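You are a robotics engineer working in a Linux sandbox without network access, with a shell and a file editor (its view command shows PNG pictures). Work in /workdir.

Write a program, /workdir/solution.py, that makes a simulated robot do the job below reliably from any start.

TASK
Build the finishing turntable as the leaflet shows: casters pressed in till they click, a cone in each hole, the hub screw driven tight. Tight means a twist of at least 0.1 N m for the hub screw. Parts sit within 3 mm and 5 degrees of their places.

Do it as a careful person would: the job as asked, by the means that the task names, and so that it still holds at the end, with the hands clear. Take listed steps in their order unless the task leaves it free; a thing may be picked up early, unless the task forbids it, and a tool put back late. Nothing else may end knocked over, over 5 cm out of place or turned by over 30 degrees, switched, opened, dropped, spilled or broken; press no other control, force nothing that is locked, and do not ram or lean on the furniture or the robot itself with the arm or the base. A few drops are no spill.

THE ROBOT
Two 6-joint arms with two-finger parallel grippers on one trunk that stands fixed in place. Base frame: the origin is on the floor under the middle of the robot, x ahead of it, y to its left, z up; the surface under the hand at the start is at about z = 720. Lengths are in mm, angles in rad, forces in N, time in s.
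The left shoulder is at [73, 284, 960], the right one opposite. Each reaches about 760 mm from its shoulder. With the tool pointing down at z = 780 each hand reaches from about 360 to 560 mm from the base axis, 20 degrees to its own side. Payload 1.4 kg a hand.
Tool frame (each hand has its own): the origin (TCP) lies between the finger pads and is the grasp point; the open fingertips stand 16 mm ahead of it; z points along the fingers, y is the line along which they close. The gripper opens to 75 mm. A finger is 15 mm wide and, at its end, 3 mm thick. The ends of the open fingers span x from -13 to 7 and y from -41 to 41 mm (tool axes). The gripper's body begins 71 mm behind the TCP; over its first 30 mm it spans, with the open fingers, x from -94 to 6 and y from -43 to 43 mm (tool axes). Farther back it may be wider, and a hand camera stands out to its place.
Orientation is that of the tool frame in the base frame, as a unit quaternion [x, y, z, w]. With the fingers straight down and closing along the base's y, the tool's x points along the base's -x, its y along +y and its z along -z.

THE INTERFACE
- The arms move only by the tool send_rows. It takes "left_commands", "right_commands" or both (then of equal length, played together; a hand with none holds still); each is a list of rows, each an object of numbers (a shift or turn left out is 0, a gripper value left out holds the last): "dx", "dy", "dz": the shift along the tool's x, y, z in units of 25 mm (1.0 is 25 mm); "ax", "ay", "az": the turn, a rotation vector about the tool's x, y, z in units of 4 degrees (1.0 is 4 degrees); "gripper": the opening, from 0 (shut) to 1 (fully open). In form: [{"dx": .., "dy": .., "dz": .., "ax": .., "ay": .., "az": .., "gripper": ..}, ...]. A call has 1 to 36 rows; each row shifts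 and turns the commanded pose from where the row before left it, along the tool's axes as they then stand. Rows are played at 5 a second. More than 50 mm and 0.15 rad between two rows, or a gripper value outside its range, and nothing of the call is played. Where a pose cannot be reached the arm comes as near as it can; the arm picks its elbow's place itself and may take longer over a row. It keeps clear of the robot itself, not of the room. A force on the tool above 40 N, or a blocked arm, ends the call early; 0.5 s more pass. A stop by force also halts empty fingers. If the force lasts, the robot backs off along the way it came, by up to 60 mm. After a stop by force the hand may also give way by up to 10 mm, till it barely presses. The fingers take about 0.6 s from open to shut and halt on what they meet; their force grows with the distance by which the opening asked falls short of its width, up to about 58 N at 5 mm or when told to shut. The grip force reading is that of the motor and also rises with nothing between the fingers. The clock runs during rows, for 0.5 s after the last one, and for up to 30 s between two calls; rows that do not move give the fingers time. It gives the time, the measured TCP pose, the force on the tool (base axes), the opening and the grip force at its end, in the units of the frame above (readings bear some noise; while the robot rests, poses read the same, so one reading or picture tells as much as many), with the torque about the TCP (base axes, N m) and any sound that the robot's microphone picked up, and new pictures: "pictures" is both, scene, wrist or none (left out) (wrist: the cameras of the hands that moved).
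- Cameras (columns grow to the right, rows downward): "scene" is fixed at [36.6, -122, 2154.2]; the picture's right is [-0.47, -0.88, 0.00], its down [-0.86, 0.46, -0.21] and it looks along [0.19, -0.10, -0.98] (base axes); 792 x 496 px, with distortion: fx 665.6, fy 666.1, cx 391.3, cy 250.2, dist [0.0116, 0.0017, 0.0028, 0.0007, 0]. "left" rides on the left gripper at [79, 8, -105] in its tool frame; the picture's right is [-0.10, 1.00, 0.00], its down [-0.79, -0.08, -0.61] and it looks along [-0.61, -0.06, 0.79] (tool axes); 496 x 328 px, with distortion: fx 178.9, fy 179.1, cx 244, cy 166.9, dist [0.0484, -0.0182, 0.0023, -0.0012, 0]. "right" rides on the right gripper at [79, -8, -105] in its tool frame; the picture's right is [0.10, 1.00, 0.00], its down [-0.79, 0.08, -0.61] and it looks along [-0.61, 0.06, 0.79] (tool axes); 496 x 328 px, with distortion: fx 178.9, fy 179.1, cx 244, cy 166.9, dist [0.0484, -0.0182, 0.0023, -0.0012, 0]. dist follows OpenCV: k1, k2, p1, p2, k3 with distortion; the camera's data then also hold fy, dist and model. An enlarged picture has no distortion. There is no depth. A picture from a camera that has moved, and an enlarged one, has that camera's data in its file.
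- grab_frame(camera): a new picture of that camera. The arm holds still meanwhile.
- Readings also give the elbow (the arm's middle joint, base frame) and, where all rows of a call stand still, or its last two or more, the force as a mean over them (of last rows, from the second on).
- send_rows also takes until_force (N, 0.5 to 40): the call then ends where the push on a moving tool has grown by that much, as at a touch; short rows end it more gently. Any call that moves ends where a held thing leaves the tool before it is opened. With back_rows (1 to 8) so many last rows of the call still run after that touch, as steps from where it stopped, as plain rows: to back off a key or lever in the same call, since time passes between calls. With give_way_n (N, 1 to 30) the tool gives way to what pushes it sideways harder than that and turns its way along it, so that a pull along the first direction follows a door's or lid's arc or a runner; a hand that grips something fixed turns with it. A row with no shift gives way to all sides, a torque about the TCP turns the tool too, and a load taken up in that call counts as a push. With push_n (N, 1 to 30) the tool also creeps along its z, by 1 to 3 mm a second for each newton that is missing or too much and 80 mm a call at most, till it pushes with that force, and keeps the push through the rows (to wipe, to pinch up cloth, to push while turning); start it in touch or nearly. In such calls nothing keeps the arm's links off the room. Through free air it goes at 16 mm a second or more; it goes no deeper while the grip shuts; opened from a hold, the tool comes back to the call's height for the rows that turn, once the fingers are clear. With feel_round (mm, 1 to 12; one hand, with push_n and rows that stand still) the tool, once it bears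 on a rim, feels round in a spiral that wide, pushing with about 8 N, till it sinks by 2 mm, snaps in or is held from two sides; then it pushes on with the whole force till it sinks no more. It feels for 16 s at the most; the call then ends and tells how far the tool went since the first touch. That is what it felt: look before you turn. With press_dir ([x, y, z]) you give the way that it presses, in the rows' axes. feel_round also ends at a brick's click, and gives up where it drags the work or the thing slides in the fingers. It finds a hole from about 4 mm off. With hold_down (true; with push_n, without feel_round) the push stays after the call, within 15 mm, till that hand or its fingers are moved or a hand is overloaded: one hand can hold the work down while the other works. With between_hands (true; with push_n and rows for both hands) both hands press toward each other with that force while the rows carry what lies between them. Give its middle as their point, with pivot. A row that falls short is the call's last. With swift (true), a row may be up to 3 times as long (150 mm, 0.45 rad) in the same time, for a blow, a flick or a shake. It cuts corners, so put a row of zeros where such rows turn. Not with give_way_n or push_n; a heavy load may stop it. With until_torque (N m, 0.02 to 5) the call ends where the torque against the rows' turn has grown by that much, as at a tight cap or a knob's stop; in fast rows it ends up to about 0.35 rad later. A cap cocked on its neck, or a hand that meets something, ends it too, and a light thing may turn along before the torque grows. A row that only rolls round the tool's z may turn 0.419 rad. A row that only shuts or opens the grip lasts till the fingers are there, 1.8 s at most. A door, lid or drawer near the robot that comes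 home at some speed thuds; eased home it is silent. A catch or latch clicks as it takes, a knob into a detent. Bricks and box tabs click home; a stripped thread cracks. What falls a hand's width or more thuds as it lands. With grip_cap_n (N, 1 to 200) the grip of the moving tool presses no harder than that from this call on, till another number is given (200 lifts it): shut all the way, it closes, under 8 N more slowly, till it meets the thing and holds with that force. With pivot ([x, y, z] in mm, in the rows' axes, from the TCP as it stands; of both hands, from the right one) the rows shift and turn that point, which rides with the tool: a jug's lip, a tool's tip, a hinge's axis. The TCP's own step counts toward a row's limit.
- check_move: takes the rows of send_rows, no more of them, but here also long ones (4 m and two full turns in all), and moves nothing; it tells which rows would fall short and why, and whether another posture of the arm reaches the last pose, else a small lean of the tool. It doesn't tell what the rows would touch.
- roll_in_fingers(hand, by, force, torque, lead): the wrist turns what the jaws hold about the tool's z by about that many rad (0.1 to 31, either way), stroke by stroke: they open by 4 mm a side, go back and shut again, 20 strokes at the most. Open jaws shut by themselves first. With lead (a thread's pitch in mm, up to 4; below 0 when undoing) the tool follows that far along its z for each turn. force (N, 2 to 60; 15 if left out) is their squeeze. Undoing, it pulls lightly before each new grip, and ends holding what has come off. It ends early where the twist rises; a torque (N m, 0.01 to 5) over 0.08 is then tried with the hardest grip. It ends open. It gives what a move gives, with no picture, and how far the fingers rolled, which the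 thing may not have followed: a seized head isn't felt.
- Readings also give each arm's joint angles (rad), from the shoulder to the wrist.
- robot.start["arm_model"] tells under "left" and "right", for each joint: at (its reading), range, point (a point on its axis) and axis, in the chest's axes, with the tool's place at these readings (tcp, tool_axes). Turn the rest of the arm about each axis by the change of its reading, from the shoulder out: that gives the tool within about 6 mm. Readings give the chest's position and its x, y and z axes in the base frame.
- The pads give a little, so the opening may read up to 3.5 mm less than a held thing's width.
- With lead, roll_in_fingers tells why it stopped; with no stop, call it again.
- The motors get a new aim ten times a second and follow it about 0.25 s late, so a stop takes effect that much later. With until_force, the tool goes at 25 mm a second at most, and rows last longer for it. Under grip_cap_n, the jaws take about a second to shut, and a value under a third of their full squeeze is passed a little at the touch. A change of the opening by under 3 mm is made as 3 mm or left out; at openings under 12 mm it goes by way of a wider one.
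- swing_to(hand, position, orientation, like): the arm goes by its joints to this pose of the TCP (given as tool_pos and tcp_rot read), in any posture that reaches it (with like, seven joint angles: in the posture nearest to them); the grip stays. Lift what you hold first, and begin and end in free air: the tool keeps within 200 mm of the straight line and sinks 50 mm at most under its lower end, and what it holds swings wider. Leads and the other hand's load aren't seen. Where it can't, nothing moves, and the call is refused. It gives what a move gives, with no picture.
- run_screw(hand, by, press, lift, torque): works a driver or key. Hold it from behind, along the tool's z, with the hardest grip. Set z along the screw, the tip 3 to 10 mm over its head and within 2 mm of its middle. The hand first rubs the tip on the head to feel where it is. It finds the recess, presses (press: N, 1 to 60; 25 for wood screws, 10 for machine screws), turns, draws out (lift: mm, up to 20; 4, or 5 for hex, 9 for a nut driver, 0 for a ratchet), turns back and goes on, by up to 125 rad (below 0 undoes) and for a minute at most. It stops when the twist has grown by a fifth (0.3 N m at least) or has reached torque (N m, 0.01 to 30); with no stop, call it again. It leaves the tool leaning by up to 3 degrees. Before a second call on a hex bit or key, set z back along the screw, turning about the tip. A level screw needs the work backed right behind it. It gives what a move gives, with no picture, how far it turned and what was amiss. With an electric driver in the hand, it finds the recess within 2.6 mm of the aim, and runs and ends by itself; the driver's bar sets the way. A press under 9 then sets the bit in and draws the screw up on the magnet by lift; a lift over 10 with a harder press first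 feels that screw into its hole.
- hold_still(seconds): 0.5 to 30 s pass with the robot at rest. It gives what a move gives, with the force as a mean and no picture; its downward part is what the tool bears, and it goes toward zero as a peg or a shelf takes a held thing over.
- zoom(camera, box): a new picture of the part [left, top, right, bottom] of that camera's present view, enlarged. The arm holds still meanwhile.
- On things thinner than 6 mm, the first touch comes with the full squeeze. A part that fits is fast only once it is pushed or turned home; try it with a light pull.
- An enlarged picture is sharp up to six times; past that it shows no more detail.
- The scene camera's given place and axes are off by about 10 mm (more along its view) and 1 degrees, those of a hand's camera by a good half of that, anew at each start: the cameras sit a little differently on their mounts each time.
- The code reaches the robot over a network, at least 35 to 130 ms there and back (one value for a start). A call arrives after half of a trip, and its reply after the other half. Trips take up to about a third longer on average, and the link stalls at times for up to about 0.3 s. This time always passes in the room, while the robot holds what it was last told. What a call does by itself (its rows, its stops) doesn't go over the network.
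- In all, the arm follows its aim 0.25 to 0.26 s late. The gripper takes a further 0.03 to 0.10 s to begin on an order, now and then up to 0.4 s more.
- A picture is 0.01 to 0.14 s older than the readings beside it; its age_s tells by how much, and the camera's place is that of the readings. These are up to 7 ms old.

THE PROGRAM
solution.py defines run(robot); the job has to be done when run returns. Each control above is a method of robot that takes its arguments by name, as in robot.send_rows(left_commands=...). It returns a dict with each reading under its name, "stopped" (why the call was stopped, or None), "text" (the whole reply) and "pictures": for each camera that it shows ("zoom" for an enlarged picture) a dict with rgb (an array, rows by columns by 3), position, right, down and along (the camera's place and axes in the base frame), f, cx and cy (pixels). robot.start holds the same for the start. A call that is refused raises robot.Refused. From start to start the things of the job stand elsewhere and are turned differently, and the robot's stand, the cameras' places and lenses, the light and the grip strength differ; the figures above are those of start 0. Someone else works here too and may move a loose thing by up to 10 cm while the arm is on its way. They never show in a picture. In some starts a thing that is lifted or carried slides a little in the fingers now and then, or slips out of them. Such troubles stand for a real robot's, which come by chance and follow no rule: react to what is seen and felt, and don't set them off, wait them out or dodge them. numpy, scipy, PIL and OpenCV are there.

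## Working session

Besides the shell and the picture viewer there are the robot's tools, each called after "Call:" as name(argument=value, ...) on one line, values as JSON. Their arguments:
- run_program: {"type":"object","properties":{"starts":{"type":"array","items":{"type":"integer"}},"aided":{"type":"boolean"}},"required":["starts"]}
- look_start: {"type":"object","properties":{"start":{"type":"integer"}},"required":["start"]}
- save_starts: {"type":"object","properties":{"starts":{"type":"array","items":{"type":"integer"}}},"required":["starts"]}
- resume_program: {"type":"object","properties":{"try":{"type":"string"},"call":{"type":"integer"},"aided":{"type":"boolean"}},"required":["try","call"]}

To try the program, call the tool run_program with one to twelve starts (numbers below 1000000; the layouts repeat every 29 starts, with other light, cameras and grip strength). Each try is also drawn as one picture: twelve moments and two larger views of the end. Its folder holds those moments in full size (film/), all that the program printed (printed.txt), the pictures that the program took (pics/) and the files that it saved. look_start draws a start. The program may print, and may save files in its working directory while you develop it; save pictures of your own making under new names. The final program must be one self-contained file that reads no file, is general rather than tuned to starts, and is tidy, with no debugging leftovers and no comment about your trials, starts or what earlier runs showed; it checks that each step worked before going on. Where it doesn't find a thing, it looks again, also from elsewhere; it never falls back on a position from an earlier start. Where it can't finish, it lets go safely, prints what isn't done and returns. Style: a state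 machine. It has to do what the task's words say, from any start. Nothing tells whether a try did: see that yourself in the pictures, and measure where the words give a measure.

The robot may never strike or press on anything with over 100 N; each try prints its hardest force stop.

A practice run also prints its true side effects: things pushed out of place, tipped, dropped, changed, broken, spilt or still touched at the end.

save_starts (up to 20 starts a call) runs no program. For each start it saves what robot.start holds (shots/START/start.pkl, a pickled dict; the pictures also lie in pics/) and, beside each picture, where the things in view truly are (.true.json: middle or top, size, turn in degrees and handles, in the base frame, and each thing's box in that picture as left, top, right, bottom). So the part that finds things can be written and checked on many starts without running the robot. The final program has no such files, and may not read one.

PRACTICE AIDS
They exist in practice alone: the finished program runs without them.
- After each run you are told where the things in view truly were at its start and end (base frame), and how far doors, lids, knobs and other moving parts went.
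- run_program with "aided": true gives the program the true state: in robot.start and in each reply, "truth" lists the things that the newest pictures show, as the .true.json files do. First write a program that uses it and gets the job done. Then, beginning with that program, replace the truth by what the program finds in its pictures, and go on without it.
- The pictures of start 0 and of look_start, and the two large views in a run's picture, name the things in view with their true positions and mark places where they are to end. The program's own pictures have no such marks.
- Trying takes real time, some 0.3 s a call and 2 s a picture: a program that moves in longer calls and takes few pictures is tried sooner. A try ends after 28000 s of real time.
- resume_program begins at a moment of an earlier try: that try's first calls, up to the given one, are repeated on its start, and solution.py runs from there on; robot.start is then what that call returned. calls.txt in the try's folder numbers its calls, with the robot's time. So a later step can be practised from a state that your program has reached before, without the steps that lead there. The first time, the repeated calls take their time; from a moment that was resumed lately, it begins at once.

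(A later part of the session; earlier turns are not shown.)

```bash
cd /workdir; cat src/n_job.py
```

```text
# ---------------------------------------------------------------- the job, as a state machine

class State(Enum):
    SURVEY = auto()
    CHOOSE = auto()
    SEARCH = auto()
    EXAMINE = auto()
    PLAN = auto()
    TAKE = auto()
    CARRY = auto()
    SET_DOWN = auto()
    INSERT = auto()
    CLICK = auto()
    CHECK = auto()
    REVIEW = auto()
    FETCH_DRIVER = auto()
    SEAT_BIT = auto()
    DRIVE = auto()
    RETURN_DRIVER = auto()
    FINISH = auto()
    RECOVER = auto()
    GIVE_UP = auto()
    DONE = auto()


def leaflet(scene):
    """All seats, in the leaflet's order."""
    return ([Seat(scene, CASTER, BASE, (*hole, 11), 10, 10) for hole in BASE.holes]
            + [Seat(scene, SLEEVE, BASE, (0, 0, 21), 46), Seat(scene, PLATTER, BASE, (0, 0, 35), 32)]
            + [Seat(scene, CONE, PLATTER, (*hole, 4), 8, 8) for hole in PLATTER.holes]
            + [Seat(scene, WASHER, PLATTER, (0, 0, 28.4), 3.6), Seat(scene, SCREW, PLATTER, (0, 0, 28), 9.4, 9.4)])


class Job:
    """Each state is a method of the same name that does one step, checks it, and gives the next state.
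    Trouble in any of them leads to RECOVER."""

    PECKS = np.array([[(0, 0), (0, 0), (0, 0), (1, 0), (-1, 0), (0, 1), (0, -1)],
                      [(0, 0), (0, 0), (2, 0), (-2, 0), (1, 1), (-1, -1), (0, 0)],
                      [(0, 0), (1, -1), (-1, 1), (0, 2), (0, -2), (3, 0), (-3, 0)]])
    ABOVE_ALL = TABLE + 96
    THREAD = 6.6
    MOST_TROUBLES, MOST_STATES, MOST_SETBACKS, MOST_SECONDS = 45, 500, 6, 6000

    def __init__(self, robot):
        self.robot, self.cell = robot, Cell(robot)
        self.scene = self.cell.scene
        self.steps, self.filled = leaflet(self.scene), []
        self.cones, (self.washer, self.screw) = self.steps[-8:-2], self.steps[-2:]
        self.arm = self.part = self.move = self.unchecked = self.driver_home = self.driver_grasp = None
        self.places, self.setbacks, self.last_seen = [], [], np.array([450.0, -100.0, TABLE])
        self.states = self.troubles = self.sweeps = self.searches = self.attempts = self.detours = self.drives = self.reviews_due = 0
        self.tight = self.quitting = False
        self.driven = 0.0

    def run(self, state=State.SURVEY):
        while state is not State.DONE:
            self.states += 1
            state = self.step(State.GIVE_UP if self.is_spent() and not self.quitting else state)
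        missing = [f"{count} {shape.name}(s) not fitted" for shape, count in Counter(seat.shape for seat in self.free).items()]
        missing += ["the hub screw isn't tight"] * (not self.tight)
        missing += ["the driver isn't back in its block"] * (self.driver_home is not None)
        print("Not done: " + "; ".join(missing) if missing else "The turntable is built.")

    def step(self, state):
        try:
            return getattr(self, state.name.lower())()
        except (Trouble, self.robot.Refused, ValueError, IndexError) as trouble:
            print(f"{state.name}: {trouble}")
            self.troubles += 1
            if self.troubles > self.MOST_TROUBLES + 12:
                return State.DONE
            if state in (State.EXAMINE, State.PLAN, State.TAKE):
                self.setbacks.append(self.part.middle)
            if state in (State.TAKE, State.INSERT, State.SET_DOWN, State.FETCH_DRIVER, State.DRIVE):
                self.arm.shunned.append(self.arm.q)
            return State.RECOVER

    def is_spent(self):
        seconds = max(arm.reply["time_s"] for arm in self.cell.arms.values())
        return self.troubles > self.MOST_TROUBLES or self.states > self.MOST_STATES or seconds > self.MOST_SECONDS

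    @property
    def free(self):
        return [seat for seat in self.steps if seat not in self.filled]

    @property
    def seats(self):
        """The free seats of the leaflet's present step."""
        return [seat for seat in self.free if seat.shape is self.free[0].shape]

    @property
    def wanted(self):
        return Counter(seat.shape for seat in self.free if seat.shape is not PLATTER)

    def use(self, arm):
        self.arm = arm
        self.cell.make_way(arm)
        return arm

    def setbacks_at(self, part):
        return sum(length(part.middle - place) < 20 for place in self.setbacks)

    def fill(self, seat):
        """Count a seat as filled, and make a fresh start for the next one."""
        self.filled += [seat] * (seat not in self.filled)
        self.scene.fitted += [seat] * (seat not in self.scene.fitted and seat.shape is not PLATTER)
        self.searches = self.detours = 0
        for arm in self.cell.arms.values():
            arm.shunned = []

    def unfill(self, seat, offset=None):
        """Count the part at a seat, or off it by a pose in the seat's axes, as a loose one again."""
        print(f"the {seat.shape.name} doesn't sit in its place")
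        self.filled = [other for other in self.filled if other is not seat]
        self.scene.fitted.remove(seat)
        self.part = Thing(seat.shape, seat.pose if offset is None else seat.pose @ offset, 2.0)
        self.scene.loose.append(self.part)

    def miss(self, part):
        """Note that a part is gone from where it was, so that the search for it begins there."""
        self.last_seen = part.middle * [1, 1, 0] + [0, 0, TABLE]
        self.places.insert(0, self.last_seen)

    def notice(self, views, near, radius):
        """Find the loose parts round a point. A cone that stands in one of the mounted platter's holes isn't loose."""
        self.cell.notice(views, self.wanted, near, radius)
        if self.cell.level_of(PLATTER) == TABLE:
            return
        for part in [part for part in self.scene.loose if part.shape is CONE and tilt_of(part.pose) < 6]:
            foot = place(inverse(self.scene.fixtures[PLATTER].pose) @ part.pose)
            if abs(length(foot[:2]) - length(PLATTER.holes[0])) < 4 and abs(foot[2] - self.cones[0].foot[2]) < 3.5:
                self.scene.loose.remove(part)
                for seat in self.cones:
                    if length(seat.middle - part.middle) < 8:
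                        self.fill(seat)

    # ------------------------------------------------------------ finding parts

    def survey(self):
        cell = self.cell
        if self.sweeps == 3:
            return State.GIVE_UP
        self.sweeps += 1
        for arm in cell.arms.values():
            arm.swing(arm.parked)
        cell.calibrate(cell.sweep(15 * (self.sweeps - 1)))
        cell.place_fixtures()
        if any(shape not in self.scene.fixtures for shape in (BASE, PLATTER, DRIVER)):
            return State.SURVEY
        cell.study_base()
        cell.place_fixtures()
        cell.notice(cell.survey, self.wanted, np.array([200.0, -130.0, TABLE]), 720, 0.15)
        cell.survey = None
        return State.CHOOSE

    def choose(self):
        things = [*self.scene.loose, *self.scene.fixtures.values()] if self.free else []
        parts = [part for part in things if part.shape is self.free[0].shape and self.setbacks_at(part) < self.MOST_SETBACKS]
        if self.reviews_due and not any(part.shape is CONE for part in parts):
            return State.REVIEW
        if not self.free:
            return State.FINISH if self.tight else State.FETCH_DRIVER
        if not parts:
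            return State.GIVE_UP if self.free[0].shape is PLATTER else State.SEARCH

        def difficulty(part):
            nearest = min((length(other.middle - part.middle) for other in self.scene.loose if other is not part), default=99)
            return 3 * self.setbacks_at(part) + (tilt_of(part.pose) > 20) + (nearest < 50) - part.agreement

        self.part = min(parts, key=difficulty)
        return State.EXAMINE

    def search(self):
        """Look closely at the next place where a missing part may lie: first where one was lost, then all over."""
        if not self.places:
            if self.searches == 2:
                return State.GIVE_UP
            self.searches += 1
            spots = grid([280, 450, 620], np.arange(-700, 420, 170) + 60 * self.searches, [TABLE])
            self.places = [spot for spot in spots if self.scene.crowded_round(spot, 70) < 1]
        self.places.sort(key=lambda spot: length(spot - self.last_seen))
        target = self.places.pop(0)
        try:
            views = [self.cell.sight(target, 290, 170, slant=10 + 12 * (self.searches // 2))]
        except NoWay:
            return State.SEARCH
        views += [self.cell.arms[views[0].hand].look(spot, 80) for spot in target + grid([-60, 60], [-60, 60], [0])]
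        self.notice(views, target, 150)
        return State.CHOOSE

    def examine(self):
        """Look closely at the chosen part and its neighbours. In front of the leaflet or the wall, a part may
        not stand out; the hand that takes it then has to bear out the earlier sighting."""
        cell, part, filled = self.cell, self.part, len(self.filled)
        if part.shape is PLATTER:
            if not cell.track(PLATTER, cell.sight(part.middle, 280, 130, slant=15), 10):
                cell.refind(PLATTER)
            return State.PLAN
        found = self.find_again(part)
        if len(self.filled) > filled:
            return State.CHOOSE
        if found:
            self.part = found
            return State.PLAN
        if part.agreement > 0.6 and self.setbacks_at(part) < 2 and self.scene.crowded_round(part.middle, 30):
            self.scene.loose.append(part)
            return State.PLAN
        self.setbacks += [part.middle] * 2
        if part.agreement < 0.5:
            return State.CHOOSE
        self.miss(part)
        return State.SEARCH

    def find_again(self, part):
        """A part as close views show it, or None. One view will do if it stands upright where it was expected."""
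        views = []
        for slant in (28, 12):
            views.append(self.cell.sight(part.middle, 170, 55, slant=slant, unlike=views, apart=30, skip=[part, *self.scene.loose]))
            if len(views) == 2 or tilt_of(part.pose) < 5 and not self.setbacks_at(part):
                self.notice(views, part.middle, 60)
                found = min((other for other in self.scene.loose if other.shape is part.shape),
                            key=lambda other: length(other.middle - part.middle), default=None)
                gap = length(found.middle - part.middle) if found else np.inf
                if gap < 5 and tilt_of(found.pose) < 3 and found.agreement > 0.6:
                    break
        return found if gap < 30 else None

    def plan(self):
        cell, part = self.cell, self.part
        for desperate in (False, True):
            takings = {arm: arm.takings(part, desperate) for arm in cell.arms.values()}
            self.move = plan_move(cell, part, takings, self.seats, 5 * self.detours)
            if self.move and self.move.cost < DEAD_END:
                return State.TAKE
        raise Trouble(f"no hand can move the {part.shape.name} at {part.middle.round()}")

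    # ------------------------------------------------------------ moving parts

    def take(self):
        arm, part, move = self.use(self.move.arm), self.part, self.move
        if part.shape is not PLATTER:
            part.pose = move.taking @ move.grasp
        offset = place(move.taking @ shift(*arm.FINGERTIPS)) - part.middle
        arm.hover(move.taking, 30, 40, arm.widest(move.taking, part, move.opening))
        self.cell.follow_part(arm, part)
        arm.move(placed(move.taking, part.middle + offset + [0, 0, 3]) @ shift(*-arm.FINGERTIPS), 10)
        self.cell.follow_part(arm, part)
        arm.steer(part.middle + offset, arm.FINGERTIPS, (0.9, 0.8, 1.2))
        if length(place(arm.pose @ shift(*arm.FINGERTIPS)) - part.middle - offset) > 4.5:
            raise Trouble(f"the fingers don't get round the {part.shape.name}")
        arm.grip(part)
        self.attempts = 0
        arm.rise(30, 25)
        return State.CARRY

    def carry(self):
        """Bring the held part over a free seat, or over a free spot of the table, as suits the way it is held."""
        cell, arm = self.cell, self.use(self.arm)
        support = arm.inspect()
        part, ways = Thing(arm.held.shape, arm.pose @ arm.held.pose), {arm: arm.holding()}
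        tries = 0 if support < 0.3 else 1 if support < 0.53 and part.shape is CONE else len(self.PECKS)
        if self.attempts < tries and not self.quitting:
            self.move = plan_move(cell, part, ways, self.seats, 5 * self.detours + 4)
        else:
            self.move = cheapest(detours(cell, part, ways, self.seats))
        self.move = self.move or plan_shedding(cell, arm)
        seat = self.move.seat
        if seat is None:
            arm.hover(self.move.setting, 30, 50)
            return State.SET_DOWN
        planned, plate = seat.middle, self.scene.fixtures[seat.plate]
        arm.hover(self.move.setting, seat.entry + 22, max(seat.entry + 22, self.ABOVE_ALL - seat.pose[2, 3]))
        if part.shape is PLATTER:
            view = cell.sight(plate.middle, 320, 130, slant=58, skip=[plate])
            there = cell.fit_plate(BASE, view, 8).support > 0.4
        else:
            view = arm.look(plate.middle, 130)
            there = cell.track(seat.plate, view, 10, 12)
        if not there:
            self.use(arm).park()
            cell.refind(seat.plate)
            return State.CARRY
        if part.shape is CONE and len(self.seats) > 1 and cone_votes(view, seat.pose) > 0.6:
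            self.fill(seat)
            return State.CARRY
        return State.INSERT if length(seat.middle - planned) < 14 else State.CARRY

    def set_down(self):
        arm = self.arm
        goal = self.move.setting @ arm.held.pose
        arm.approach(goal)
        arm.sink_to(goal[2, 3] - 3)
        self.part = arm.let_go()
        self.detours += 1
        if self.part.shape is PLATTER:
            self.cell.place_plate(PLATTER, self.part.pose)
        else:
            self.part.agreement = 2.0
            self.scene.loose.append(self.part)
        arm.rise(30, 25)
        return State.GIVE_UP if self.quitting else State.CHOOSE

    def insert(self):
        """Aim by sight, feel for the hole, and lower the part into it. Each touch beside the hole tells the rim's
        true height, and so sharpens the aim; at the hub, the part is set beside the hole first on purpose."""
        arm, seat = self.arm, self.move.seat
        pecks = self.PECKS[self.attempts] * (2.2 if seat.shape in (PLATTER, WASHER) else 1.3)
        pecks = np.r_[[(0, 7)], pecks] if seat in (self.washer, self.screw) else pecks
        across = unit(arm.pose[:3, 1] * [1, 1, 0])
        offsets = pecks @ [np.cross(across, [0, 0, 1]), across]
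        self.attempts += 1
        arm.sounds, touch = [], None
        arm.approach(shift(*offsets[0]) @ seat.mouth)
        arm.inspect()
        for offset in offsets:
            if not self.follow_seat(seat):
                return State.CARRY
            arm.aim(shift(*offset) @ seat.mouth)
            rim = touch or seat.mouth[2, 3]
            depth, pegged = arm.peck(rim), seat.buried and length(offset) < 6
            if depth > (2.0 if pegged else min(4.5, seat.entry - 1.3) if touch else 5.0):
                if self.lower(seat, touch):
                    return self.release(seat)
                depth = rim - arm.foot[2]
                if depth > 3.5:
                    arm.approach(seat.mouth)
                    continue
            if depth < (1.0 if touch else 4.0):
                touch = self.learn_from_touch(seat)
            arm.sink_to((touch or rim) + arm.HOVER, rows=2)
        raise Trouble(f"the {seat.shape.name} didn't go into its seat")

    def lower(self, seat, touch):
        """Lower the held part, and tell whether it has gone in far enough to be let go. A touch is the rim's felt height."""
        slack = 2.0 if seat is self.screw else 4.0
        if self.arm.lower_into(seat.pose, slack) < (seat.entry - 12 if seat.shape is SLEEVE else slack):
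            return True
        return touch is not None and seat.shape in (CASTER, CONE) and self.arm.foot[2] < touch - 3

    def follow_seat(self, seat):
        """Follow a seat's plate with the holding hand's camera, unless the held platter hides it."""
        return seat.shape is PLATTER or self.cell.track(seat.plate, self.arm.look(self.scene.fixtures[seat.plate].middle, 130))

    def learn_from_touch(self, seat):
        """See how the held part, which stands on the seat's rim, lies to the seat; gives the height of its foot."""
        self.arm.inspect()
        if seat.shape is PLATTER:
            self.cell.relate_platter(self.arm, seat.foot[2] + seat.entry)
        elif self.follow_seat(seat):
            self.arm.touch_at(seat.mouth[2, 3])
        return self.arm.foot[2]

    def release(self, seat):
        arm, self.unchecked = self.arm, seat
        part = arm.let_go()
        if seat.shape is PLATTER:
            self.cell.place_plate(PLATTER, placed(part.pose, [*place(part.pose)[:2], self.cell.MOUNTED]))
            self.scene.fitted = [other for other in self.scene.fitted if other.shape is SLEEVE]
        else:
            self.scene.fitted.append(seat)
        arm.rise(30, 25)
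        return State.CLICK if seat.shape is CASTER else State.CHECK

    def click(self):
        """Press a caster home with the shut fingertips, harder and harder till it clicks."""
        seat = self.unchecked
        for _ in range(3):
            if self.has_clicked():
                break
            push = cheapest(plan_push(arm, place(seat.pose @ shift(z=CASTER.height + 2))) for arm in self.cell.arms.values())
            arm = self.use(push.arm)
            arm.hover(push.pose, 12, 16, 0)
            if not self.cell.track(BASE, arm.look(self.scene.fixtures[BASE].middle, 130), 8):
                self.cell.refind(BASE)
                return State.CLICK
            top, way = place(seat.pose @ shift(z=CASTER.height + 2)), arm.sinking(arm.FINGERTIPS)[0]
            arm.move(placed(push.pose, top - arm.HOVER * way) @ shift(*-arm.FINGERTIPS), 12)
            arm.steer(top - arm.HOVER * way, arm.FINGERTIPS, (4.0, 0.8, 0.6))
            arm.sink(arm.FINGERTIPS, place(arm.pose @ shift(*arm.FINGERTIPS))[2] - top[2], 0.012)
            for force in (12, 6, 6, 6):
                if not self.has_clicked() and place(arm.pose @ shift(*arm.FINGERTIPS))[2] > top[2] - 9:
                    arm.press([0, 0, -force], arm.FINGERTIPS, force / 12)
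            arm.relax()
            arm.rise(25, 25)
        return self.conclude(self.has_clicked())

    def has_clicked(self):
        return any("snap" in arm.sounds for arm in self.cell.arms.values())

    def check(self):
        """See that the part just set in sits in its place."""
        cell, seat, platter = self.cell, self.unchecked, self.scene.fixtures[PLATTER]
        if seat.shape is PLATTER:
            if not cell.track(PLATTER, cell.sight(seat.middle, 260, 130, slant=20, skip=[platter]), 6):
                cell.refind(PLATTER)
            return self.conclude(True)
        if seat.shape is CONE:
            view, self.reviews_due = self.arm.look(platter.middle, 130), 3
            if cell.track(PLATTER, view, 8) and cone_votes(view, seat.pose) > 0.3:
                return self.conclude(True)
            self.conclude(True)
            return State.REVIEW
        (offset,) = cell.look_into([seat])
        return self.conclude(seat.holds(offset), offset)

    def conclude(self, filled, offset=None):
        """Count the seat just worked on as filled, or its part as a loose one again, which may have been seen off it."""
        seat, self.unchecked = self.unchecked, None
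        for arm in self.cell.arms.values():
            arm.sounds = []
        if filled:
            self.fill(seat)
            return State.CHOOSE
        self.unfill(seat, offset)
        return State.EXAMINE if offset is None else State.PLAN

    def review(self):
        """See which of the platter's holes truly have their cones."""
        self.reviews_due -= 1
        for seat, offset in zip(self.cones, self.cell.look_into(self.cones)):
            if seat.holds(offset) and seat not in self.filled:
                self.fill(seat)
            elif not seat.holds(offset) and seat in self.filled:
                self.unfill(seat, offset)
        self.reviews_due = 0
        return State.CHOOSE

    # ------------------------------------------------------------ the hub screw

    @property
    def screw_pose(self):
        return self.screw.pose @ shift(z=-self.driven)

    @property
    def screw_top(self):
        return self.screw_pose @ shift(z=SCREW.height)

    def fetch_driver(self):
        driver = self.scene.fixtures[DRIVER]
        self.move = cheapest(move for arm in self.cell.arms.values()
                             for move in plan_driving(arm, driver_takings(arm, driver), place(self.screw_top)))
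        if self.move is None:
            print("no hand can bring the driver to the screw")
            return State.GIVE_UP
        arm = self.use(self.move.arm)
        arm.travel(arm.joints(self.move.taking @ shift(z=-DRIVER.APPROACH)), self.move.opening)
        fit = fit_pose(DRIVER, driver.pose, [arm.look(driver.middle + [0, 0, 20], 130)], spread_matrix((1, 1, 5), (3, 3, 2)), (6, 3, 1.5, 1))
        if fit.support < 0.3:
            self.cell.refind_driver()
            raise Trouble("the driver wasn't in front of the hand")
        driver.pose = fit.pose
        T = driver.pose @ inverse(self.move.grasp)
        arm.move(T, 15)
        arm.steer(place(T), (0, 0, 0), 1.2)
        arm.grip(driver)
        self.driver_home, self.driver_grasp = driver.pose, arm.held.pose
        arm.move(raised(arm.pose, DRIVER.DRAW), 10)
        return State.SEAT_BIT

    def seat_bit(self):
        """Lower the bit into the screw's recess, watched from two sides by the other hand. Each miss tells how far
        the bit drifts on its way down."""
        cell, arm = self.cell, self.use(self.arm)
        self.drives += 1
        move = cheapest(plan_driving(arm, arm.holding(), place(self.screw_top)))
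        if move is None or self.drives > 5:
            return State.GIVE_UP
        arm.hover(move.setting, 22, 26)
        posts = []
        for _ in range(2):
            posts.append(cell.sight(place(self.screw_top), 220, 130, slant=65, unlike=posts, apart=70, skip=[self.screw]))
        if cell.fit_plate(PLATTER, posts[-1], 8, 6).support < 0.3:
            self.use(arm).park()
            cell.refind(PLATTER)
            return State.SEAT_BIT
        top, posts, drift, landing = self.screw_top, [view.q for view in posts], np.zeros(2), None
        for look in range(30):
            posts.reverse()
            miss = self.watch_bit(posts, 6 if look else 16) - place(top)
            if miss[2] < -1.4 and length(miss[:2]) < 2.0:
                return State.DRIVE
            if landing is None and miss[2] < 11:
                landing = (miss + arm.sinking(place(arm.held.pose))[0] * max(miss[2], 0))[:2] + drift
                if length(landing) < 1.4:
                    arm.sink_to(top[2, 3] - 4)
                    arm.relax()
                    arm.press([0, 0, -5], place(arm.held.pose), 0.8)
                    continue
            elif landing is not None:
                drift = (drift + 0.5 * (miss[:2] - landing).clip(-2, 2)).clip(-2, 2)
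            if miss[2] < 2:
                arm.relax()
                arm.sink_to(top[2, 3] + arm.HOVER)
            arm.aim(shift(*-drift) @ top, 0.7)
            landing = None
        raise Trouble("the bit didn't go into the recess")

    def watch_bit(self, posts, span):
        """The place of the bit's tip, up to a span (mm) off its reckoned one, as seen from some joint angles of the other arm."""
        arm, watcher, views = self.arm, self.cell.other(self.arm), []
        for q in posts:
            if abs(q - watcher.q).max() > 0.05:
                watcher.travel(q)
            views.append(watcher.look(place(self.screw_top) + [0, 0, 45], 75))
            if pin(views[-1], HEAD, self.screw_pose, [(WASHER, self.washer.pose)]) < 0.3:
                raise Trouble("the screw's head isn't to be seen")
        arm.read(watcher.reply)
        tip, support = find_bit(views, arm.pose @ arm.held.pose, span)
        if support < 0.35:
            raise Trouble("the driver's bit isn't to be seen")
        arm.held.pose = inverse(arm.pose) @ tip
        return place(tip)

    def drive(self):
        """Press the driver, which starts it, and follow the screw down till the clutch clicks."""
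        arm, point = self.arm, place(self.arm.held.pose)
        start, arm.sounds = arm.foot[2], []
        down = arm.joints(raised(arm.pose, -0.5)) - arm.joints(arm.pose)
        arm.relax()
        arm.press([0, 0, -15], point, 1.0)
        for spell in range(26):
            arm.send([arm.order + down * (spell < 12)] * 8)
            if "click" in arm.sounds:
                break
            if spell in (14, 19):
                arm.press([0, 0, -2.5], point, 0.5)
        arm.relax()
        self.driven = float(np.clip(self.driven + start - arm.foot[2], 0, self.THREAD))
        self.tight = "click" in arm.sounds and self.driven > self.THREAD / 2
        arm.move(raised(arm.pose, 22), 8)
        return State.RETURN_DRIVER if self.tight else State.SEAT_BIT

    def return_driver(self):
        """Feel for the block's hole with the bit, first by sight and then in ever wider rings, and lower the driver into it."""
        arm, touches = self.use(self.arm), []
        arm.held.pose = self.driver_grasp
        mouth = placed(self.driver_home, [*place(self.driver_home)[:2], TABLE + BLOCK.thickness])
        arm.hover(mouth @ inverse(arm.held.pose), 12, 25)
        for offset in np.r_[np.zeros((4, 3)), ring(5, 0, 6), ring(10, 0, 11), ring(15, 0, 16)]:
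            arm.aim(shift(*offset) @ mouth, 1.0)
            arm.sink_to(mouth[2, 3] - 14)
            if arm.foot[2] < (np.median(touches) - 4 if touches else mouth[2, 3] - 8):
                break
            touches.append(arm.foot[2])
            if len(touches) < 4:
                self.cell.relate_bit(arm, mouth)
            mouth[2, 3] = max(mouth[2, 3], touches[-1])
            arm.sink_to(mouth[2, 3] + arm.HOVER)
        else:
            raise Trouble("the bit didn't go into the block")
        self.use(arm).move(arm.upright_at(placed(mouth, [*arm.foot[:2], DRIVER.REST - 2])), 10)
        arm.let_go(arm.FULL_OPENING)
        self.scene.set_fixture(DRIVER, self.driver_home)
        self.driver_home, self.reviews_due = None, 3
        arm.move(arm.pose @ shift(z=-DRIVER.APPROACH), 15)
        return State.GIVE_UP if self.quitting else State.CHOOSE

    # ------------------------------------------------------------ endings

    def finish(self):
        """Take the hands clear."""
        for arm in self.cell.arms.values():
            self.use(arm).park()
        return State.DONE

    def recover(self):
        """Find out what the hands still hold, lift them clear, and take up the job where it makes sense."""
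        if self.cell.survey is not None:
            return State.GIVE_UP if self.quitting else State.SURVEY
        for arm in self.cell.arms.values():
            arm.rest(2)
            if arm.has_lost():
                lost, arm.held = Thing(arm.held.shape, arm.pose @ arm.held.pose), None
                print(f"the {lost.shape.name} has slipped out of the {arm.hand} hand")
                self.miss(lost)
                if lost.shape is PLATTER:
                    self.scene.set_fixture(PLATTER, placed(np.eye(4), self.last_seen))
            if arm.pose[2, 3] < self.ABOVE_ALL:
                arm.relax()
                arm.rest(3, None if arm.held else max(arm.opening, self.move.opening if self.move else 0))
                arm.rise(self.ABOVE_ALL + 10 - arm.pose[2, 3])
        if self.quitting or self.driver_home is not None and not self.arm.held:
            return State.GIVE_UP
        if self.arm and self.arm.held:
            if self.arm.held.shape is DRIVER:
                return State.RETURN_DRIVER if self.tight else State.SEAT_BIT
            return State.CARRY
        if self.unchecked:
            return State.CLICK if self.unchecked.shape is CASTER else State.CHECK
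        return State.CHOOSE

    def give_up(self):
        """Put down what is held: in its place or on a free spot, and failing that, gently where it is."""
        if not self.quitting:
            self.quitting, self.troubles = True, self.MOST_TROUBLES
        arm = self.arm
        if arm and arm.held:
            if self.troubles < self.MOST_TROUBLES + 6:
                return State.RETURN_DRIVER if arm.held.shape is DRIVER else State.CARRY
            points = np.concatenate(arm.held.shape.hulls(arm.pose @ arm.held.pose))
            arm.follow(arm.joints(straight(arm.pose, raised(arm.pose, (self.scene.ground_at(points) - points[:, 2]).max()), 10)))
            arm.let_go(arm.FULL_OPENING)
            arm.rise(60)
        return State.FINISH


def run(robot):
    Job(robot).run()
```

```bash
cd /workdir; cat src/k_hand.py src/l_cell.py
```

```text
# ---------------------------------------------------------------- taking and placing parts

def heading_of(T):
    return np.degrees(np.arctan2(T[..., 1, 2], T[..., 0, 2]))


def spun(poses, angles):
    return (poses[..., None, :, :] @ turn(2, np.radians(angles))).reshape(-1, 4, 4)


def ways_round(pose):
    """Poses that look the same as a turned part's pose, and whose y is about level."""
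    level = leaning(place(pose), heading_of(pose), tilt_of(pose))
    if not 12 < tilt_of(pose) < 168:
        return spun(level, np.arange(0, 360, 15))
    return spun(level, np.add.outer([0, 180], [-24, -12, 0, 12, 24]).ravel())


class Takings:
    """Ways to take a part: their costs, the part's poses in the fingers, the tool's poses, and the openings."""

    def __init__(self, costs, grasps, poses, openings):
        self.costs, self.grasps, self.poses, self.openings = costs, grasps, poses, openings

    def __getitem__(self, keep):
        return Takings(self.costs[keep], self.grasps[keep], self.poses[keep], self.openings[keep])

    def thinned(self):
        """The two best for each lean of the part in the fingers."""
        alike = self.grasps[:, :3, 2] @ self.grasps[:, :3, 2].T > 0.999
        return self[(alike & (self.costs < self.costs[:, None])).sum(1) < 2]


class Transfer:
    """A way for an arm to move a part: how it is taken, the tool's pose at which it is set down,
    the seat that it goes into (None on the table), and the cost of it all."""

    def __init__(self, arm, cost, taking, setting, seat):
        self.arm, self.cost, self.setting, self.seat = arm, cost, setting, seat
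        self.grasp, self.taking, self.opening = taking.grasps, taking.poses, taking.openings


class Hand(Pilot):
    """An arm that takes parts and sets them in."""

    PADS = np.array([[-1, 11, 0], [-1, 12.8, 1], [-3.5, 13, 2], [1.8, 13, 2]])
    FINGERTIPS = np.array([-1.0, 0.0, FINGERS.TIP])
    SIGHT_LINE = np.array([0, 0, 14]) + np.linspace(0.2, 0.8, 7)[:, None] * [79, 0, -119]
    RELEASE, HOPELESS, HOVER, DROP = 9.0, 45.0, 6.0, 2.0

    def grasps(self, shape, pads=4, step=5, twists=(0,)):
        """A part's possible poses in the fingers, and their costs by twist and by the place on the pads (x, z, cost)."""
        pad, height, lean, twist = grid(range(pads), shape.grips, np.arange(-180, 180, step), twists).T
        x, z, cost = self.PADS[pad.astype(int)].T
        poses = shift(x, 0, z) @ inverse(hand_pose(np.zeros(3), 0, lean)) @ turn(0, np.radians(twist)) @ shift(z=-height)
        return poses, cost + abs(twist) / 6

    def ease(self, T, opening, skip=(), lift=30.0, short=0.0):
        """The cost of working at tool poses, or so much short of them: infinite out of reach, and high close to anything."""
        T = raised(T, short)
        cost = np.full(len(T), np.inf)
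        likely = np.nonzero((T[:, 2, 2] < -0.45) & (abs(T[:, 2, 1]) < 0.5))[0]
        likely = likely[joint_room(joints_for(self.side, T[likely])) > -0.08]
        for some in np.array_split(likely, len(likely) // 800 + 1):
            q, fine = self.reaches(T[some], 0.05)
            lifted, fine_too = self.reaches(raised(T[some], lift), 0.03)
            fine &= fine_too
            if fine.any():
                q, lifted, some = q[fine], lifted[fine], some[fine]
                gaps = self.gaps(q, opening, skip)
                blind = self.scene.distance(carry(T[some], self.SIGHT_LINE), [*skip, *self.scene.arms.values()]).min(1) < 3
                slant = np.degrees(np.arccos(np.minimum(-T[some, 2, 2], 1)))
                cost[some] = (0.004 * (np.maximum(6 - gaps, 0) ** 2).sum(1) + 12 * np.maximum(0.8 - gaps.min(1), 0)
                              + (slant / 25) ** 2 * np.where(T[some, 2, 0] < 0, 1.3, 1) + 25 * T[some, 2, 1] ** 2
                              + np.maximum(self.awkwardness(q), self.awkwardness(lifted)) + 8 * blind)
        return cost

    def ease_table(self, poses, grasps, opening, skip, lift=30.0, short=0.0, seated=False):
        """The tool's poses and their costs for each grasp (rows) and each of a part's poses (columns).
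        A seat is hard to see and to find with a hand that lies flat."""
        T = poses @ inverse(grasps)[:, None]
        costs = self.ease(T.reshape(-1, 4, 4), opening, skip, lift, short).reshape(T.shape[:2])
        return T, costs + seated * (np.maximum(142 - tilt_of(T), 0) / 6) ** 2

    def takings(self, part, desperate):
        """The best way to take a part by each grasp that this hand can use. Desperate ways pass closer to other
        things, and may meet the part twisted, so that it turns as the fingers shut."""
        twists = np.arange(-44, 45, 11) if desperate else [0]
        grasps, pad_cost = self.grasps(part.shape, twists=twists)
        poses, openings = ways_round(part.pose), part.shape.width + np.array([14.0, 7.0]) + 0.4 * max(twists)
        if part.shape is SLEEVE:
            poses = np.r_[poses, ways_round(part.pose @ shift(z=SLEEVE.height) @ turn(1, np.pi))]
        (T, wide), (_, narrow) = (self.ease_table(poses, grasps, opening, [part]) for opening in openings)
        costs = np.c_[wide, narrow + 2]
        which, column = np.divmod(costs.argmin(1), len(poses))
        takings = Takings(pad_cost + costs.min(1), grasps, T[np.arange(len(T)), column], openings[which])
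        return takings[takings.costs < self.HOPELESS * (2.2 if desperate else 1)]

    def widest(self, T, part, least):
        """The widest opening worth having to go round a part at a tool pose."""
        openings = np.maximum(part.shape.width + np.array([22, 14, 0]), least)
        gaps = np.array([self.gaps(self.joints(T[None]), opening, [part]).min() for opening in openings])
        return openings[np.argmax(gaps > min(gaps[-1] - 0.3, 4))]

    def holding(self):
        """The present grasp as the only way to take the held part."""
        return Takings(np.zeros(1), self.held.pose[None], self.pose[None], np.array([self.opening]))

    def transfers(self, part, takings, goals, further=0.0, seat=None):
        """The best way, if there is one, to bring a part to one of the goal poses, each with a further cost."""
        lift = seat.entry + 22 if seat else 30.0
        T, costs = self.ease_table(goals, takings.grasps, part.shape.width + self.RELEASE, [part], lift, self.DROP, bool(seat))
        totals = np.where(costs < self.HOPELESS, costs + takings.costs[:, None] + further, np.inf)
        if not np.isfinite(totals).any():
            return []
        row, column = np.unravel_index(totals.argmin(), totals.shape)
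        return [Transfer(self, totals[row, column], takings[row], T[row, column], seat)]

    def rise(self, height, pace=40.0):
        self.follow(next(self.escapes(self.q, height, pace)))

    def hover(self, T, least, most, opening=None):
        """Travel to above a tool pose, as high within these bounds as the arm gets there."""
        q, fine = self.reaches(raised(T, np.linspace(least, most, 6)), 0.0)
        if not fine.any():
            raise NoWay(f"the {self.hand} arm doesn't reach far enough")
        self.travel(q[fine][-1], opening)

    def pinched(self, pose):
        """The point on the axis of a part (pose in the tool's axes) that lies between the pads."""
        return place(pose) + pose[:3, 2] * (pose[:3, 2] @ ([0, 0, 11] - place(pose)))

    def grip(self, part):
        """Shut the fingers on a part, which squares itself between them, and take up its weight."""
        self.rest(3, 0)
        pose, width = inverse(self.pose) @ part.pose, part.shape.width
        span = np.ptp(part.shape.hulls(pose)[0][:, 1]) if isinstance(part.shape, Solid) else width
        if not width - 4.5 < self.opening < max(width + 1.5, span - 2):
            raise Trouble(f"the fingers shut to {self.opening} mm on the {part.shape.name}")
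        middle = self.pinched(pose)
        squared = nudged(np.eye(4), np.r_[np.cross(pose[:3, 2], unit(pose[:3, 2] * [1, 0, 1])), 0, 0, 0])
        self.held = Thing(part.shape, shift(*middle * [1, 0, 1]) @ squared @ shift(*-middle) @ pose)
        self.scene.remove(part)
        self.send([self.order + self.bearing(self.q) / self.STIFFNESS])

    def has_lost(self):
        return bool(self.held) and self.opening < self.held.shape.width - 4.5

    def inspect(self):
        """Measure where the held part sits, as it may have slid or turned between the pads; gives the share
        of its edges that the picture bears out."""
        held = self.held
        if self.has_lost():
            raise Trouble(f"the {held.shape.name} has left the fingers")
        view = Arm.look(self, carry(self.pose, held.middle[None])[0], 0.65 * held.shape.extent + 14)
        pad, axis = self.pinched(held.pose), held.pose[:3, 2]
        prior = spread_matrix((1, 2, 10), 1e3, view.tool[:3, :3] @ np.c_[np.cross([0, 1, 0], axis), [0, 1, 0], axis]) \
            + spread_matrix(1e3, (1.5, 0.7, 1.0), view.tool[:3, :3])
        fit = fit_pose(held.shape, view.tool @ held.pose, [view], prior, (2.5, 1.5, 1.0, 0.6))
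        if fit.support < (0.45 if held.shape is SCREW else 0.6):
            x, z, lean = grid(pad[0] + np.arange(-6, 6.1), np.arange(min(pad[2], 12) - 4, FINGERS.TIP + 1), np.arange(-16, 17, 4)).T
            poses = view.tool @ shift(x, 0, z) @ turn(1, np.radians(lean)) @ shift(*-pad * [1, 0, 1]) @ held.pose
            start = poses[edge_score(held.shape.edges(view, fit.pose), poses, view, 0.8).argmax()]
            slid = fit_pose(held.shape, start, [view], prior, (1.5, 1.0, 0.6))
            fit = slid if slid.support > fit.support + 0.1 else fit
        if fit.support > 0.4:
            held.pose = inverse(view.tool) @ fit.pose
        return fit.support

    @property
    def foot(self):
        return place(self.pose @ self.held.pose)

    def upright_at(self, goal):
        """The tool pose, turned as little as can be, at which the held part has the goal's place and axis."""
        part = self.pose @ self.held.pose
        return placed(nudged(part, np.r_[np.cross(part[:3, 2], goal[:3, 2]), 0, 0, 0]), place(goal)) @ inverse(self.held.pose)

    def approach(self, goal):
        """Come to about where the shoulder alone will sink the held thing, upright, to the goal, unless it is there."""
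        point = place(self.held.pose)
        way = self.sinking(point)[0]
        T = shift(*-self.HOVER * way) @ self.upright_at(goal)
        step = step_between(self.pose @ shift(*point), T @ shift(*point))
        if length(step[:3]) > 0.05 or abs(step[5]) > 6 or length(step[3:] + way * step[5]) > 5:
            self.move(T, 12)

    def aim(self, goal, tolerance=0.45):
        """Hover just where the shoulder alone will sink the held thing's foot to the goal."""
        point = place(self.held.pose)
        self.approach(goal)
        self.steer(place(goal) - self.HOVER * self.sinking(point)[0], point, (4.0, tolerance, tolerance))

    def sink_to(self, height, beyond=0.0, rows=4):
        self.sink(place(self.held.pose), self.foot[2] - height, beyond, rows)

    def peck(self, rim):
        """Lower the held part onto a hole's rim at that height, and press it straight down if it has begun
        to enter; gives how deep it has sunk."""
        self.sink_to(rim, 0.022, 6)
        if 1.2 < rim - self.foot[2] < 5:
            self.relax()
            self.press([0, 0, -8], place(self.held.pose), 0.8)
        return rim - self.foot[2]

    def touch_at(self, height):
        """Correct the held part's depth in front of the camera, given the height at which its foot stands."""
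        sight = unit(self.foot - place(self.pose @ inverse(self.calibration.tool_in_camera(self.hand))))
        change = np.clip((height - self.foot[2]) * sight[2] / (sight[2] ** 2 + 0.1), -5, 5) * sight
        self.held.pose = inverse(self.pose) @ shift(*change) @ self.pose @ self.held.pose

    def lower_into(self, goal, slack):
        """Lower the held part, whose foot has found its hole, bit by bit till it is within some slack of the goal's
        depth, and ease it to all sides where it sticks; gives how high above that depth it has come to rest."""
        sides = list(np.r_[np.zeros((1, 3)), ring(1.5, 0, 3)])
        while sides and self.foot[2] > goal[2, 3] + slack:
            start = self.foot
            stage = min(start[2] - goal[2, 3] + 3, 16)
            self.move(self.upright_at(placed(goal, start + sides[0] - [0, 0, stage])), 6)
            if self.foot[2] > max(start[2] - stage / 2, goal[2, 3] + slack):
                self.relax()
                sides.pop(0)
        return self.foot[2] - goal[2, 3]

    def let_go(self, room=RELEASE):
        """Hand the held thing's weight over and open by some room without stirring it; gives the thing as it was left."""
        thing, self.held = Thing(self.held.shape, self.pose @ self.held.pose), None
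        self.relax()
        self.rest(3, max(thing.shape.width, self.opening) + room)
        return thing
# ---------------------------------------------------------------- the robot at its table

class Cell:
    """Both arms and all that they know of the table."""

    STATIONS = ((300, 380, -3), (420, 300, 8), (500, 380, 20), (500, 130, 20), (390, 80, 13), (300, 150, -2))
    STATION_HEIGHT, TILES = 1005, ((28, 0, 244, 143), (244, 0, 460, 143))
    HOLED = (BASE, PLATTER, CASTER_TRAY, CONE_TRAY)
    MOUNTED, REACH = TABLE + 35, 780

    def __init__(self, robot):
        start = robot.start
        self.scene = Scene()
        self.calibration = Calibration({hand: inverse(read_pose(start, hand)) @ picture_pose(start["pictures"][hand])
                                        for hand in SIDES})
        self.arms = {hand: Hand(robot, hand, self.calibration, self.scene) for hand in SIDES}
        self.survey = []

    def other(self, arm):
        return self.arms["left" if arm.hand == "right" else "right"]

    def make_way(self, arm):
        """Park the other arm unless it holds something, and tell the scene where to reckon with the arms."""
        other = self.other(arm)
        if not other.held:
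            arm.note_place(arm.q)
            other.park()
        arm.note_place(arm.parked)
        other.note_place(other.q if other.held else other.parked)

    def view_of(self, arm, target, distance, radius, opening=None, **wishes):
        """A picture of a point from a well-chosen place, or None if the arm has none."""
        self.make_way(arm)
        for q in islice(arm.viewpoints(target, distance, **wishes), 4):
            try:
                arm.travel(q, opening)
            except NoWay:
                continue
            return arm.look(target, radius)
        return None

    def sight(self, target, distance, radius, **wishes):
        """A picture of a point by the nearest empty hand that gets one."""
        arms = sorted((arm for arm in self.arms.values() if not arm.held), key=lambda arm: length(target - shoulder(arm.side)))
        for arm, eased_wishes in [(arm, more) for more in ({}, {"margin": 12}) for arm in arms]:
            view = self.view_of(arm, target, distance, radius, **{**wishes, **eased_wishes})
            if view:
                return view
        raise NoWay(f"no camera gets a sight of {target.round()}")

    # ------------------------------------------------------------ the first look round

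    def sweep(self, height):
        """Pictures of the whole table from high above it."""
        views = []
        for arm in self.arms.values():
            self.make_way(arm)
            for x, y, pitch in self.STATIONS:
                pose = hand_pose([x, y * arm.side, self.STATION_HEIGHT + height], 0, pitch)
                arm.follow(arm.between(arm.q, joints_for(arm.side, pose)), arm.FULL_OPENING)
                views += [arm.picture(tile) for tile in self.TILES]
            arm.follow(arm.between(arm.q, arm.parked))
        return views

    def calibrate(self, views):
        """Learn the arms' errors from the plates that these views show, and place those plates in the scene."""
        calibration = self.calibration
        self.survey += views
        for view in views:
            calibration.locate(view)
            holes = find_holes(view, TABLE + 18)
            for plate in self.HOLED:
                fit = find_plate(plate, view, holes, TABLE)
                if fit:
                    calibration.add(view, plate, fit)
        calibration.solve()
        for view in self.survey:
            calibration.locate(view)
        for plate, spot in calibration.latest.items():
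            self.scene.set_fixture(plate, calibration.spots[spot])

    def place_fixtures(self):
        """Find the trays and the driver in the survey, and map what else stands about."""
        scene = self.scene
        for tray in (CASTER_TRAY, CONE_TRAY, HUB_TRAY):
            if tray not in self.calibration.latest:
                scene.fixtures.pop(tray, None)
                fit = find_outline(tray, self.survey, scene.covered(scene.fixtures.values(), 4))
                if fit.support > 0.3:
                    scene.set_fixture(tray, fit.pose)
        for shape, pose in zip((BLOCK, DRIVER), find_driver(self.survey) or ()):
            scene.set_fixture(shape, pose)
        scene.map_clutter(self.survey)

    def study_base(self):
        """Look at the base with both hands from several sides, which ties the arms to each other."""
        for arm in self.arms.values():
            views = []
            for slant, opening in ((30, 42), (30, 20), (45, 68), (10, 75)):
                target = self.scene.fixtures[BASE].middle
                view = self.view_of(arm, target, 320, 125, opening, slant=slant, unlike=views, margin=60)
                views += [view] if view else []
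            self.calibration.find_fingers(arm.hand, views)
            self.calibrate(views)

    # ------------------------------------------------------------ keeping up with things

    def level_of(self, plate):
        return self.MOUNTED if self.scene.fixtures[plate].pose[2, 3] > (TABLE + self.MOUNTED) / 2 else TABLE

    def place_plate(self, plate, pose):
        """Note a plate's pose; the base stays under a mounted platter."""
        self.scene.set_fixture(plate, pose)
        if self.level_of(plate) == self.MOUNTED:
            self.scene.set_fixture(BASE, placed(self.scene.fixtures[BASE].pose, [*place(pose)[:2], TABLE]))

    def fit_plate(self, plate, view, span, spin=6, pose=None):
        """A plate's fit in a view, up to a span (mm) from a pose or from where it was. The base may have spun that
        far (degrees), and the platter by any angle."""
        pose = self.scene.fixtures[plate].pose if pose is None else pose
        seats = [seat for seat in self.scene.fitted if seat.plate is plate]
        view = view.without([hull for arm in self.arms.values() if arm.held and arm.hand != view.hand
                             for hull in arm.held.shape.hulls(arm.pose @ arm.held.pose) + FINGERS.hulls(arm.pose, arm.opening)])

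        def fitted(shape, start, view):
            level = leaning([*place(start)[:2], self.level_of(plate)], np.degrees(np.arctan2(start[1, 0], start[0, 0])), 0)
            return fit_pose(shape, start, [view], spread_matrix((0.5, 0.5, 3), (3, 3, 2)), (2.5, 1.5, 1.0, 0.6), level)

        if plate is PLATTER:
            bare = view.without_yellow()
            filled = [any(np.allclose(seat.foot[:2], hole) for seat in seats) for hole in PLATTER.holes]
            start = turn_platter(view, fitted(PLATTER_RIM, next(likely_poses(PLATTER_RIM, bare, pose, span, 0)), bare).pose, filled)
        else:
            start = next(likely_poses(Laden(plate, seats), view, pose, span, spin))
        return fitted(Laden(plate, seats), start, view)

    def track(self, plate, view, span=5.0, spin=6):
        """Follow a plate in a view; tells whether it was there. Its edges show less well from low down."""
        fit = self.fit_plate(plate, view, span, spin)
        there = fit.support > np.interp(unit(view.eye - place(fit.pose))[2], (0.4, 0.65), (0.36, 0.5))
        if there:
            self.place_plate(plate, fit.pose)
        return there

    def relate_platter(self, arm, height):
        """Place the base by how the other hand sees it lie to the held platter, which rests that high above it."""
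        own = arm.pose @ arm.held.pose
        view = self.other(arm).look(place(own) - [0, 0, 20], 130)
        base = self.fit_plate(BASE, view, 6)
        view = view.without(FINGERS.hulls(arm.pose, arm.opening) + PLATTER.hulls(own)[1:])
        seen = fit_pose(PLATTER, placed(own, [*place(own)[:2], base.pose[2, 3] + height]), [view],
                        spread_matrix((0.5, 0.5, 3), (5, 5, 0.2)), (7.0, 4.0, 2.5, 1.5, 1.0))
        if min(base.support, seen.support) > 0.35:
            self.place_plate(BASE, shift(*place(own) - place(seen.pose)) @ base.pose)

    def relate_bit(self, arm, mouth):
        """Correct the held driver's pose by how the other hand sees its bit stand beside the mouth of the block's hole."""
        block, own = self.scene.fixtures[BLOCK], arm.pose @ arm.held.pose
        try:
            view = self.sight(place(mouth) + [0, 0, 15], 220, 95, slant=50, skip=[block])
        except NoWay:
            return
        top, pose = placed(mouth, [*place(mouth)[:2], TABLE + BLOCK.thickness]), placed(block.pose, [*place(mouth)[:2], TABLE])
        pin(view, BLOCK, pose, [], 24)
        if pin(view, Hole(BLOCK.hole_radius), top, [(BLOCK, pose)], 4) > 0.3:
            tip, support = find_bit([view], placed(own, [*place(own)[:2], top[2, 3]]), 16)
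            change = (view.at_height(view.project(place(tip)), top[2, 3]) - place(own)) * [1, 1, 0]
            if support > 0.35 and length(change) < 25:
                arm.held.pose = inverse(arm.pose) @ shift(*change) @ own

    def search_plate(self, plate, view):
        """A plate's best fit in a view, however far it has been moved."""
        shape, spin = (PLATTER_RIM, 0) if plate is PLATTER else (plate, 36)
        starts = islice(likely_poses(shape, view, self.scene.fixtures[plate].pose, 130, spin, 22), 5)
        return max((self.fit_plate(plate, view, 6, 6, start) for start in starts), key=lambda fit: fit.support * min(fit.in_sight, 0.6))

    def refind(self, plate):
        """Look for a plate that is no longer where it was."""
        views = []
        for _ in range(3):
            views.append(self.sight(self.scene.fixtures[plate].middle, 330, 230, slant=15, unlike=views, apart=25, margin=50))
            fit = self.search_plate(plate, views[-1])
            if fit.support > 0.5 and fit.in_sight > 0.4:
                return self.place_plate(plate, fit.pose)
        raise Trouble(f"the {plate.name} isn't to be seen near its last place")

    def refind_driver(self):
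        views = []
        for _ in range(2):
            views.append(self.sight(self.scene.fixtures[BLOCK].middle, 380, 230, slant=40, unlike=views, margin=70,
                                    skip=[self.scene.fixtures[BLOCK], self.scene.fixtures[DRIVER]]))
        for shape, pose in zip((BLOCK, DRIVER), find_driver(views) or ()):
            self.scene.set_fixture(shape, pose)

    def notice(self, views, wanted, near, radius, least=0.36):
        """Find the loose parts that views show round a point, in place of those known there."""
        scene = self.scene
        found = find_parts(scene, [Evidence(view, scene) for view in views], wanted, near, radius, least)
        found = [part for part in found if min(length(part.middle - shoulder(side)) for side in SIDES.values()) < self.REACH]
        scene.loose = [part for part in scene.loose if length((part.middle - near)[:2]) > 0.7 * radius
                       and all(new.distance(part.middle[None])[0] > 5 for new in found)]
        scene.loose += [Thing(part.shape, part.pose, part.agreement) for part in found]

    def follow_part(self, arm, part):
        """Fit a part anew in a picture by the hand that is about to take it."""
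        if part.shape is PLATTER:
            there = self.track(PLATTER, arm.look(part.middle, 110), 8)
        else:
            pose = relocate(self.scene, part, arm.look(part.middle, 0.65 * part.shape.extent + 14))
            there = pose is not None
            part.pose = pose if there else part.pose
        if not there:
            raise Trouble(f"the {part.shape.name} isn't under the hand")

    def look_into(self, seats):
        """For some seats of one plate: the part, if any, that pictures from two sides show at each, as a pose in the seat's axes."""
        plate, single, wide, sights = seats[0].plate, len(seats) == 1, [], []
        for _ in range(2):
            middle = np.mean([seat.middle for seat in seats], 0)
            wide.append(self.sight(middle, 190 if single else 270, 120, slant=32, unlike=wide, apart=50, skip=seats))
            if not self.track(plate, wide[-1], 8, 12):
                self.refind(plate)
                raise Trouble(f"the {plate.name} had moved")
            view = self.arms[wide[-1].hand].look(seats[0].middle, 36) if single else wide[-1]
            sights.append([view.from_frame(seat.pose) for seat in seats])
        return [seat.find(views) for seat, views in zip(seats, zip(*sights))]
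```

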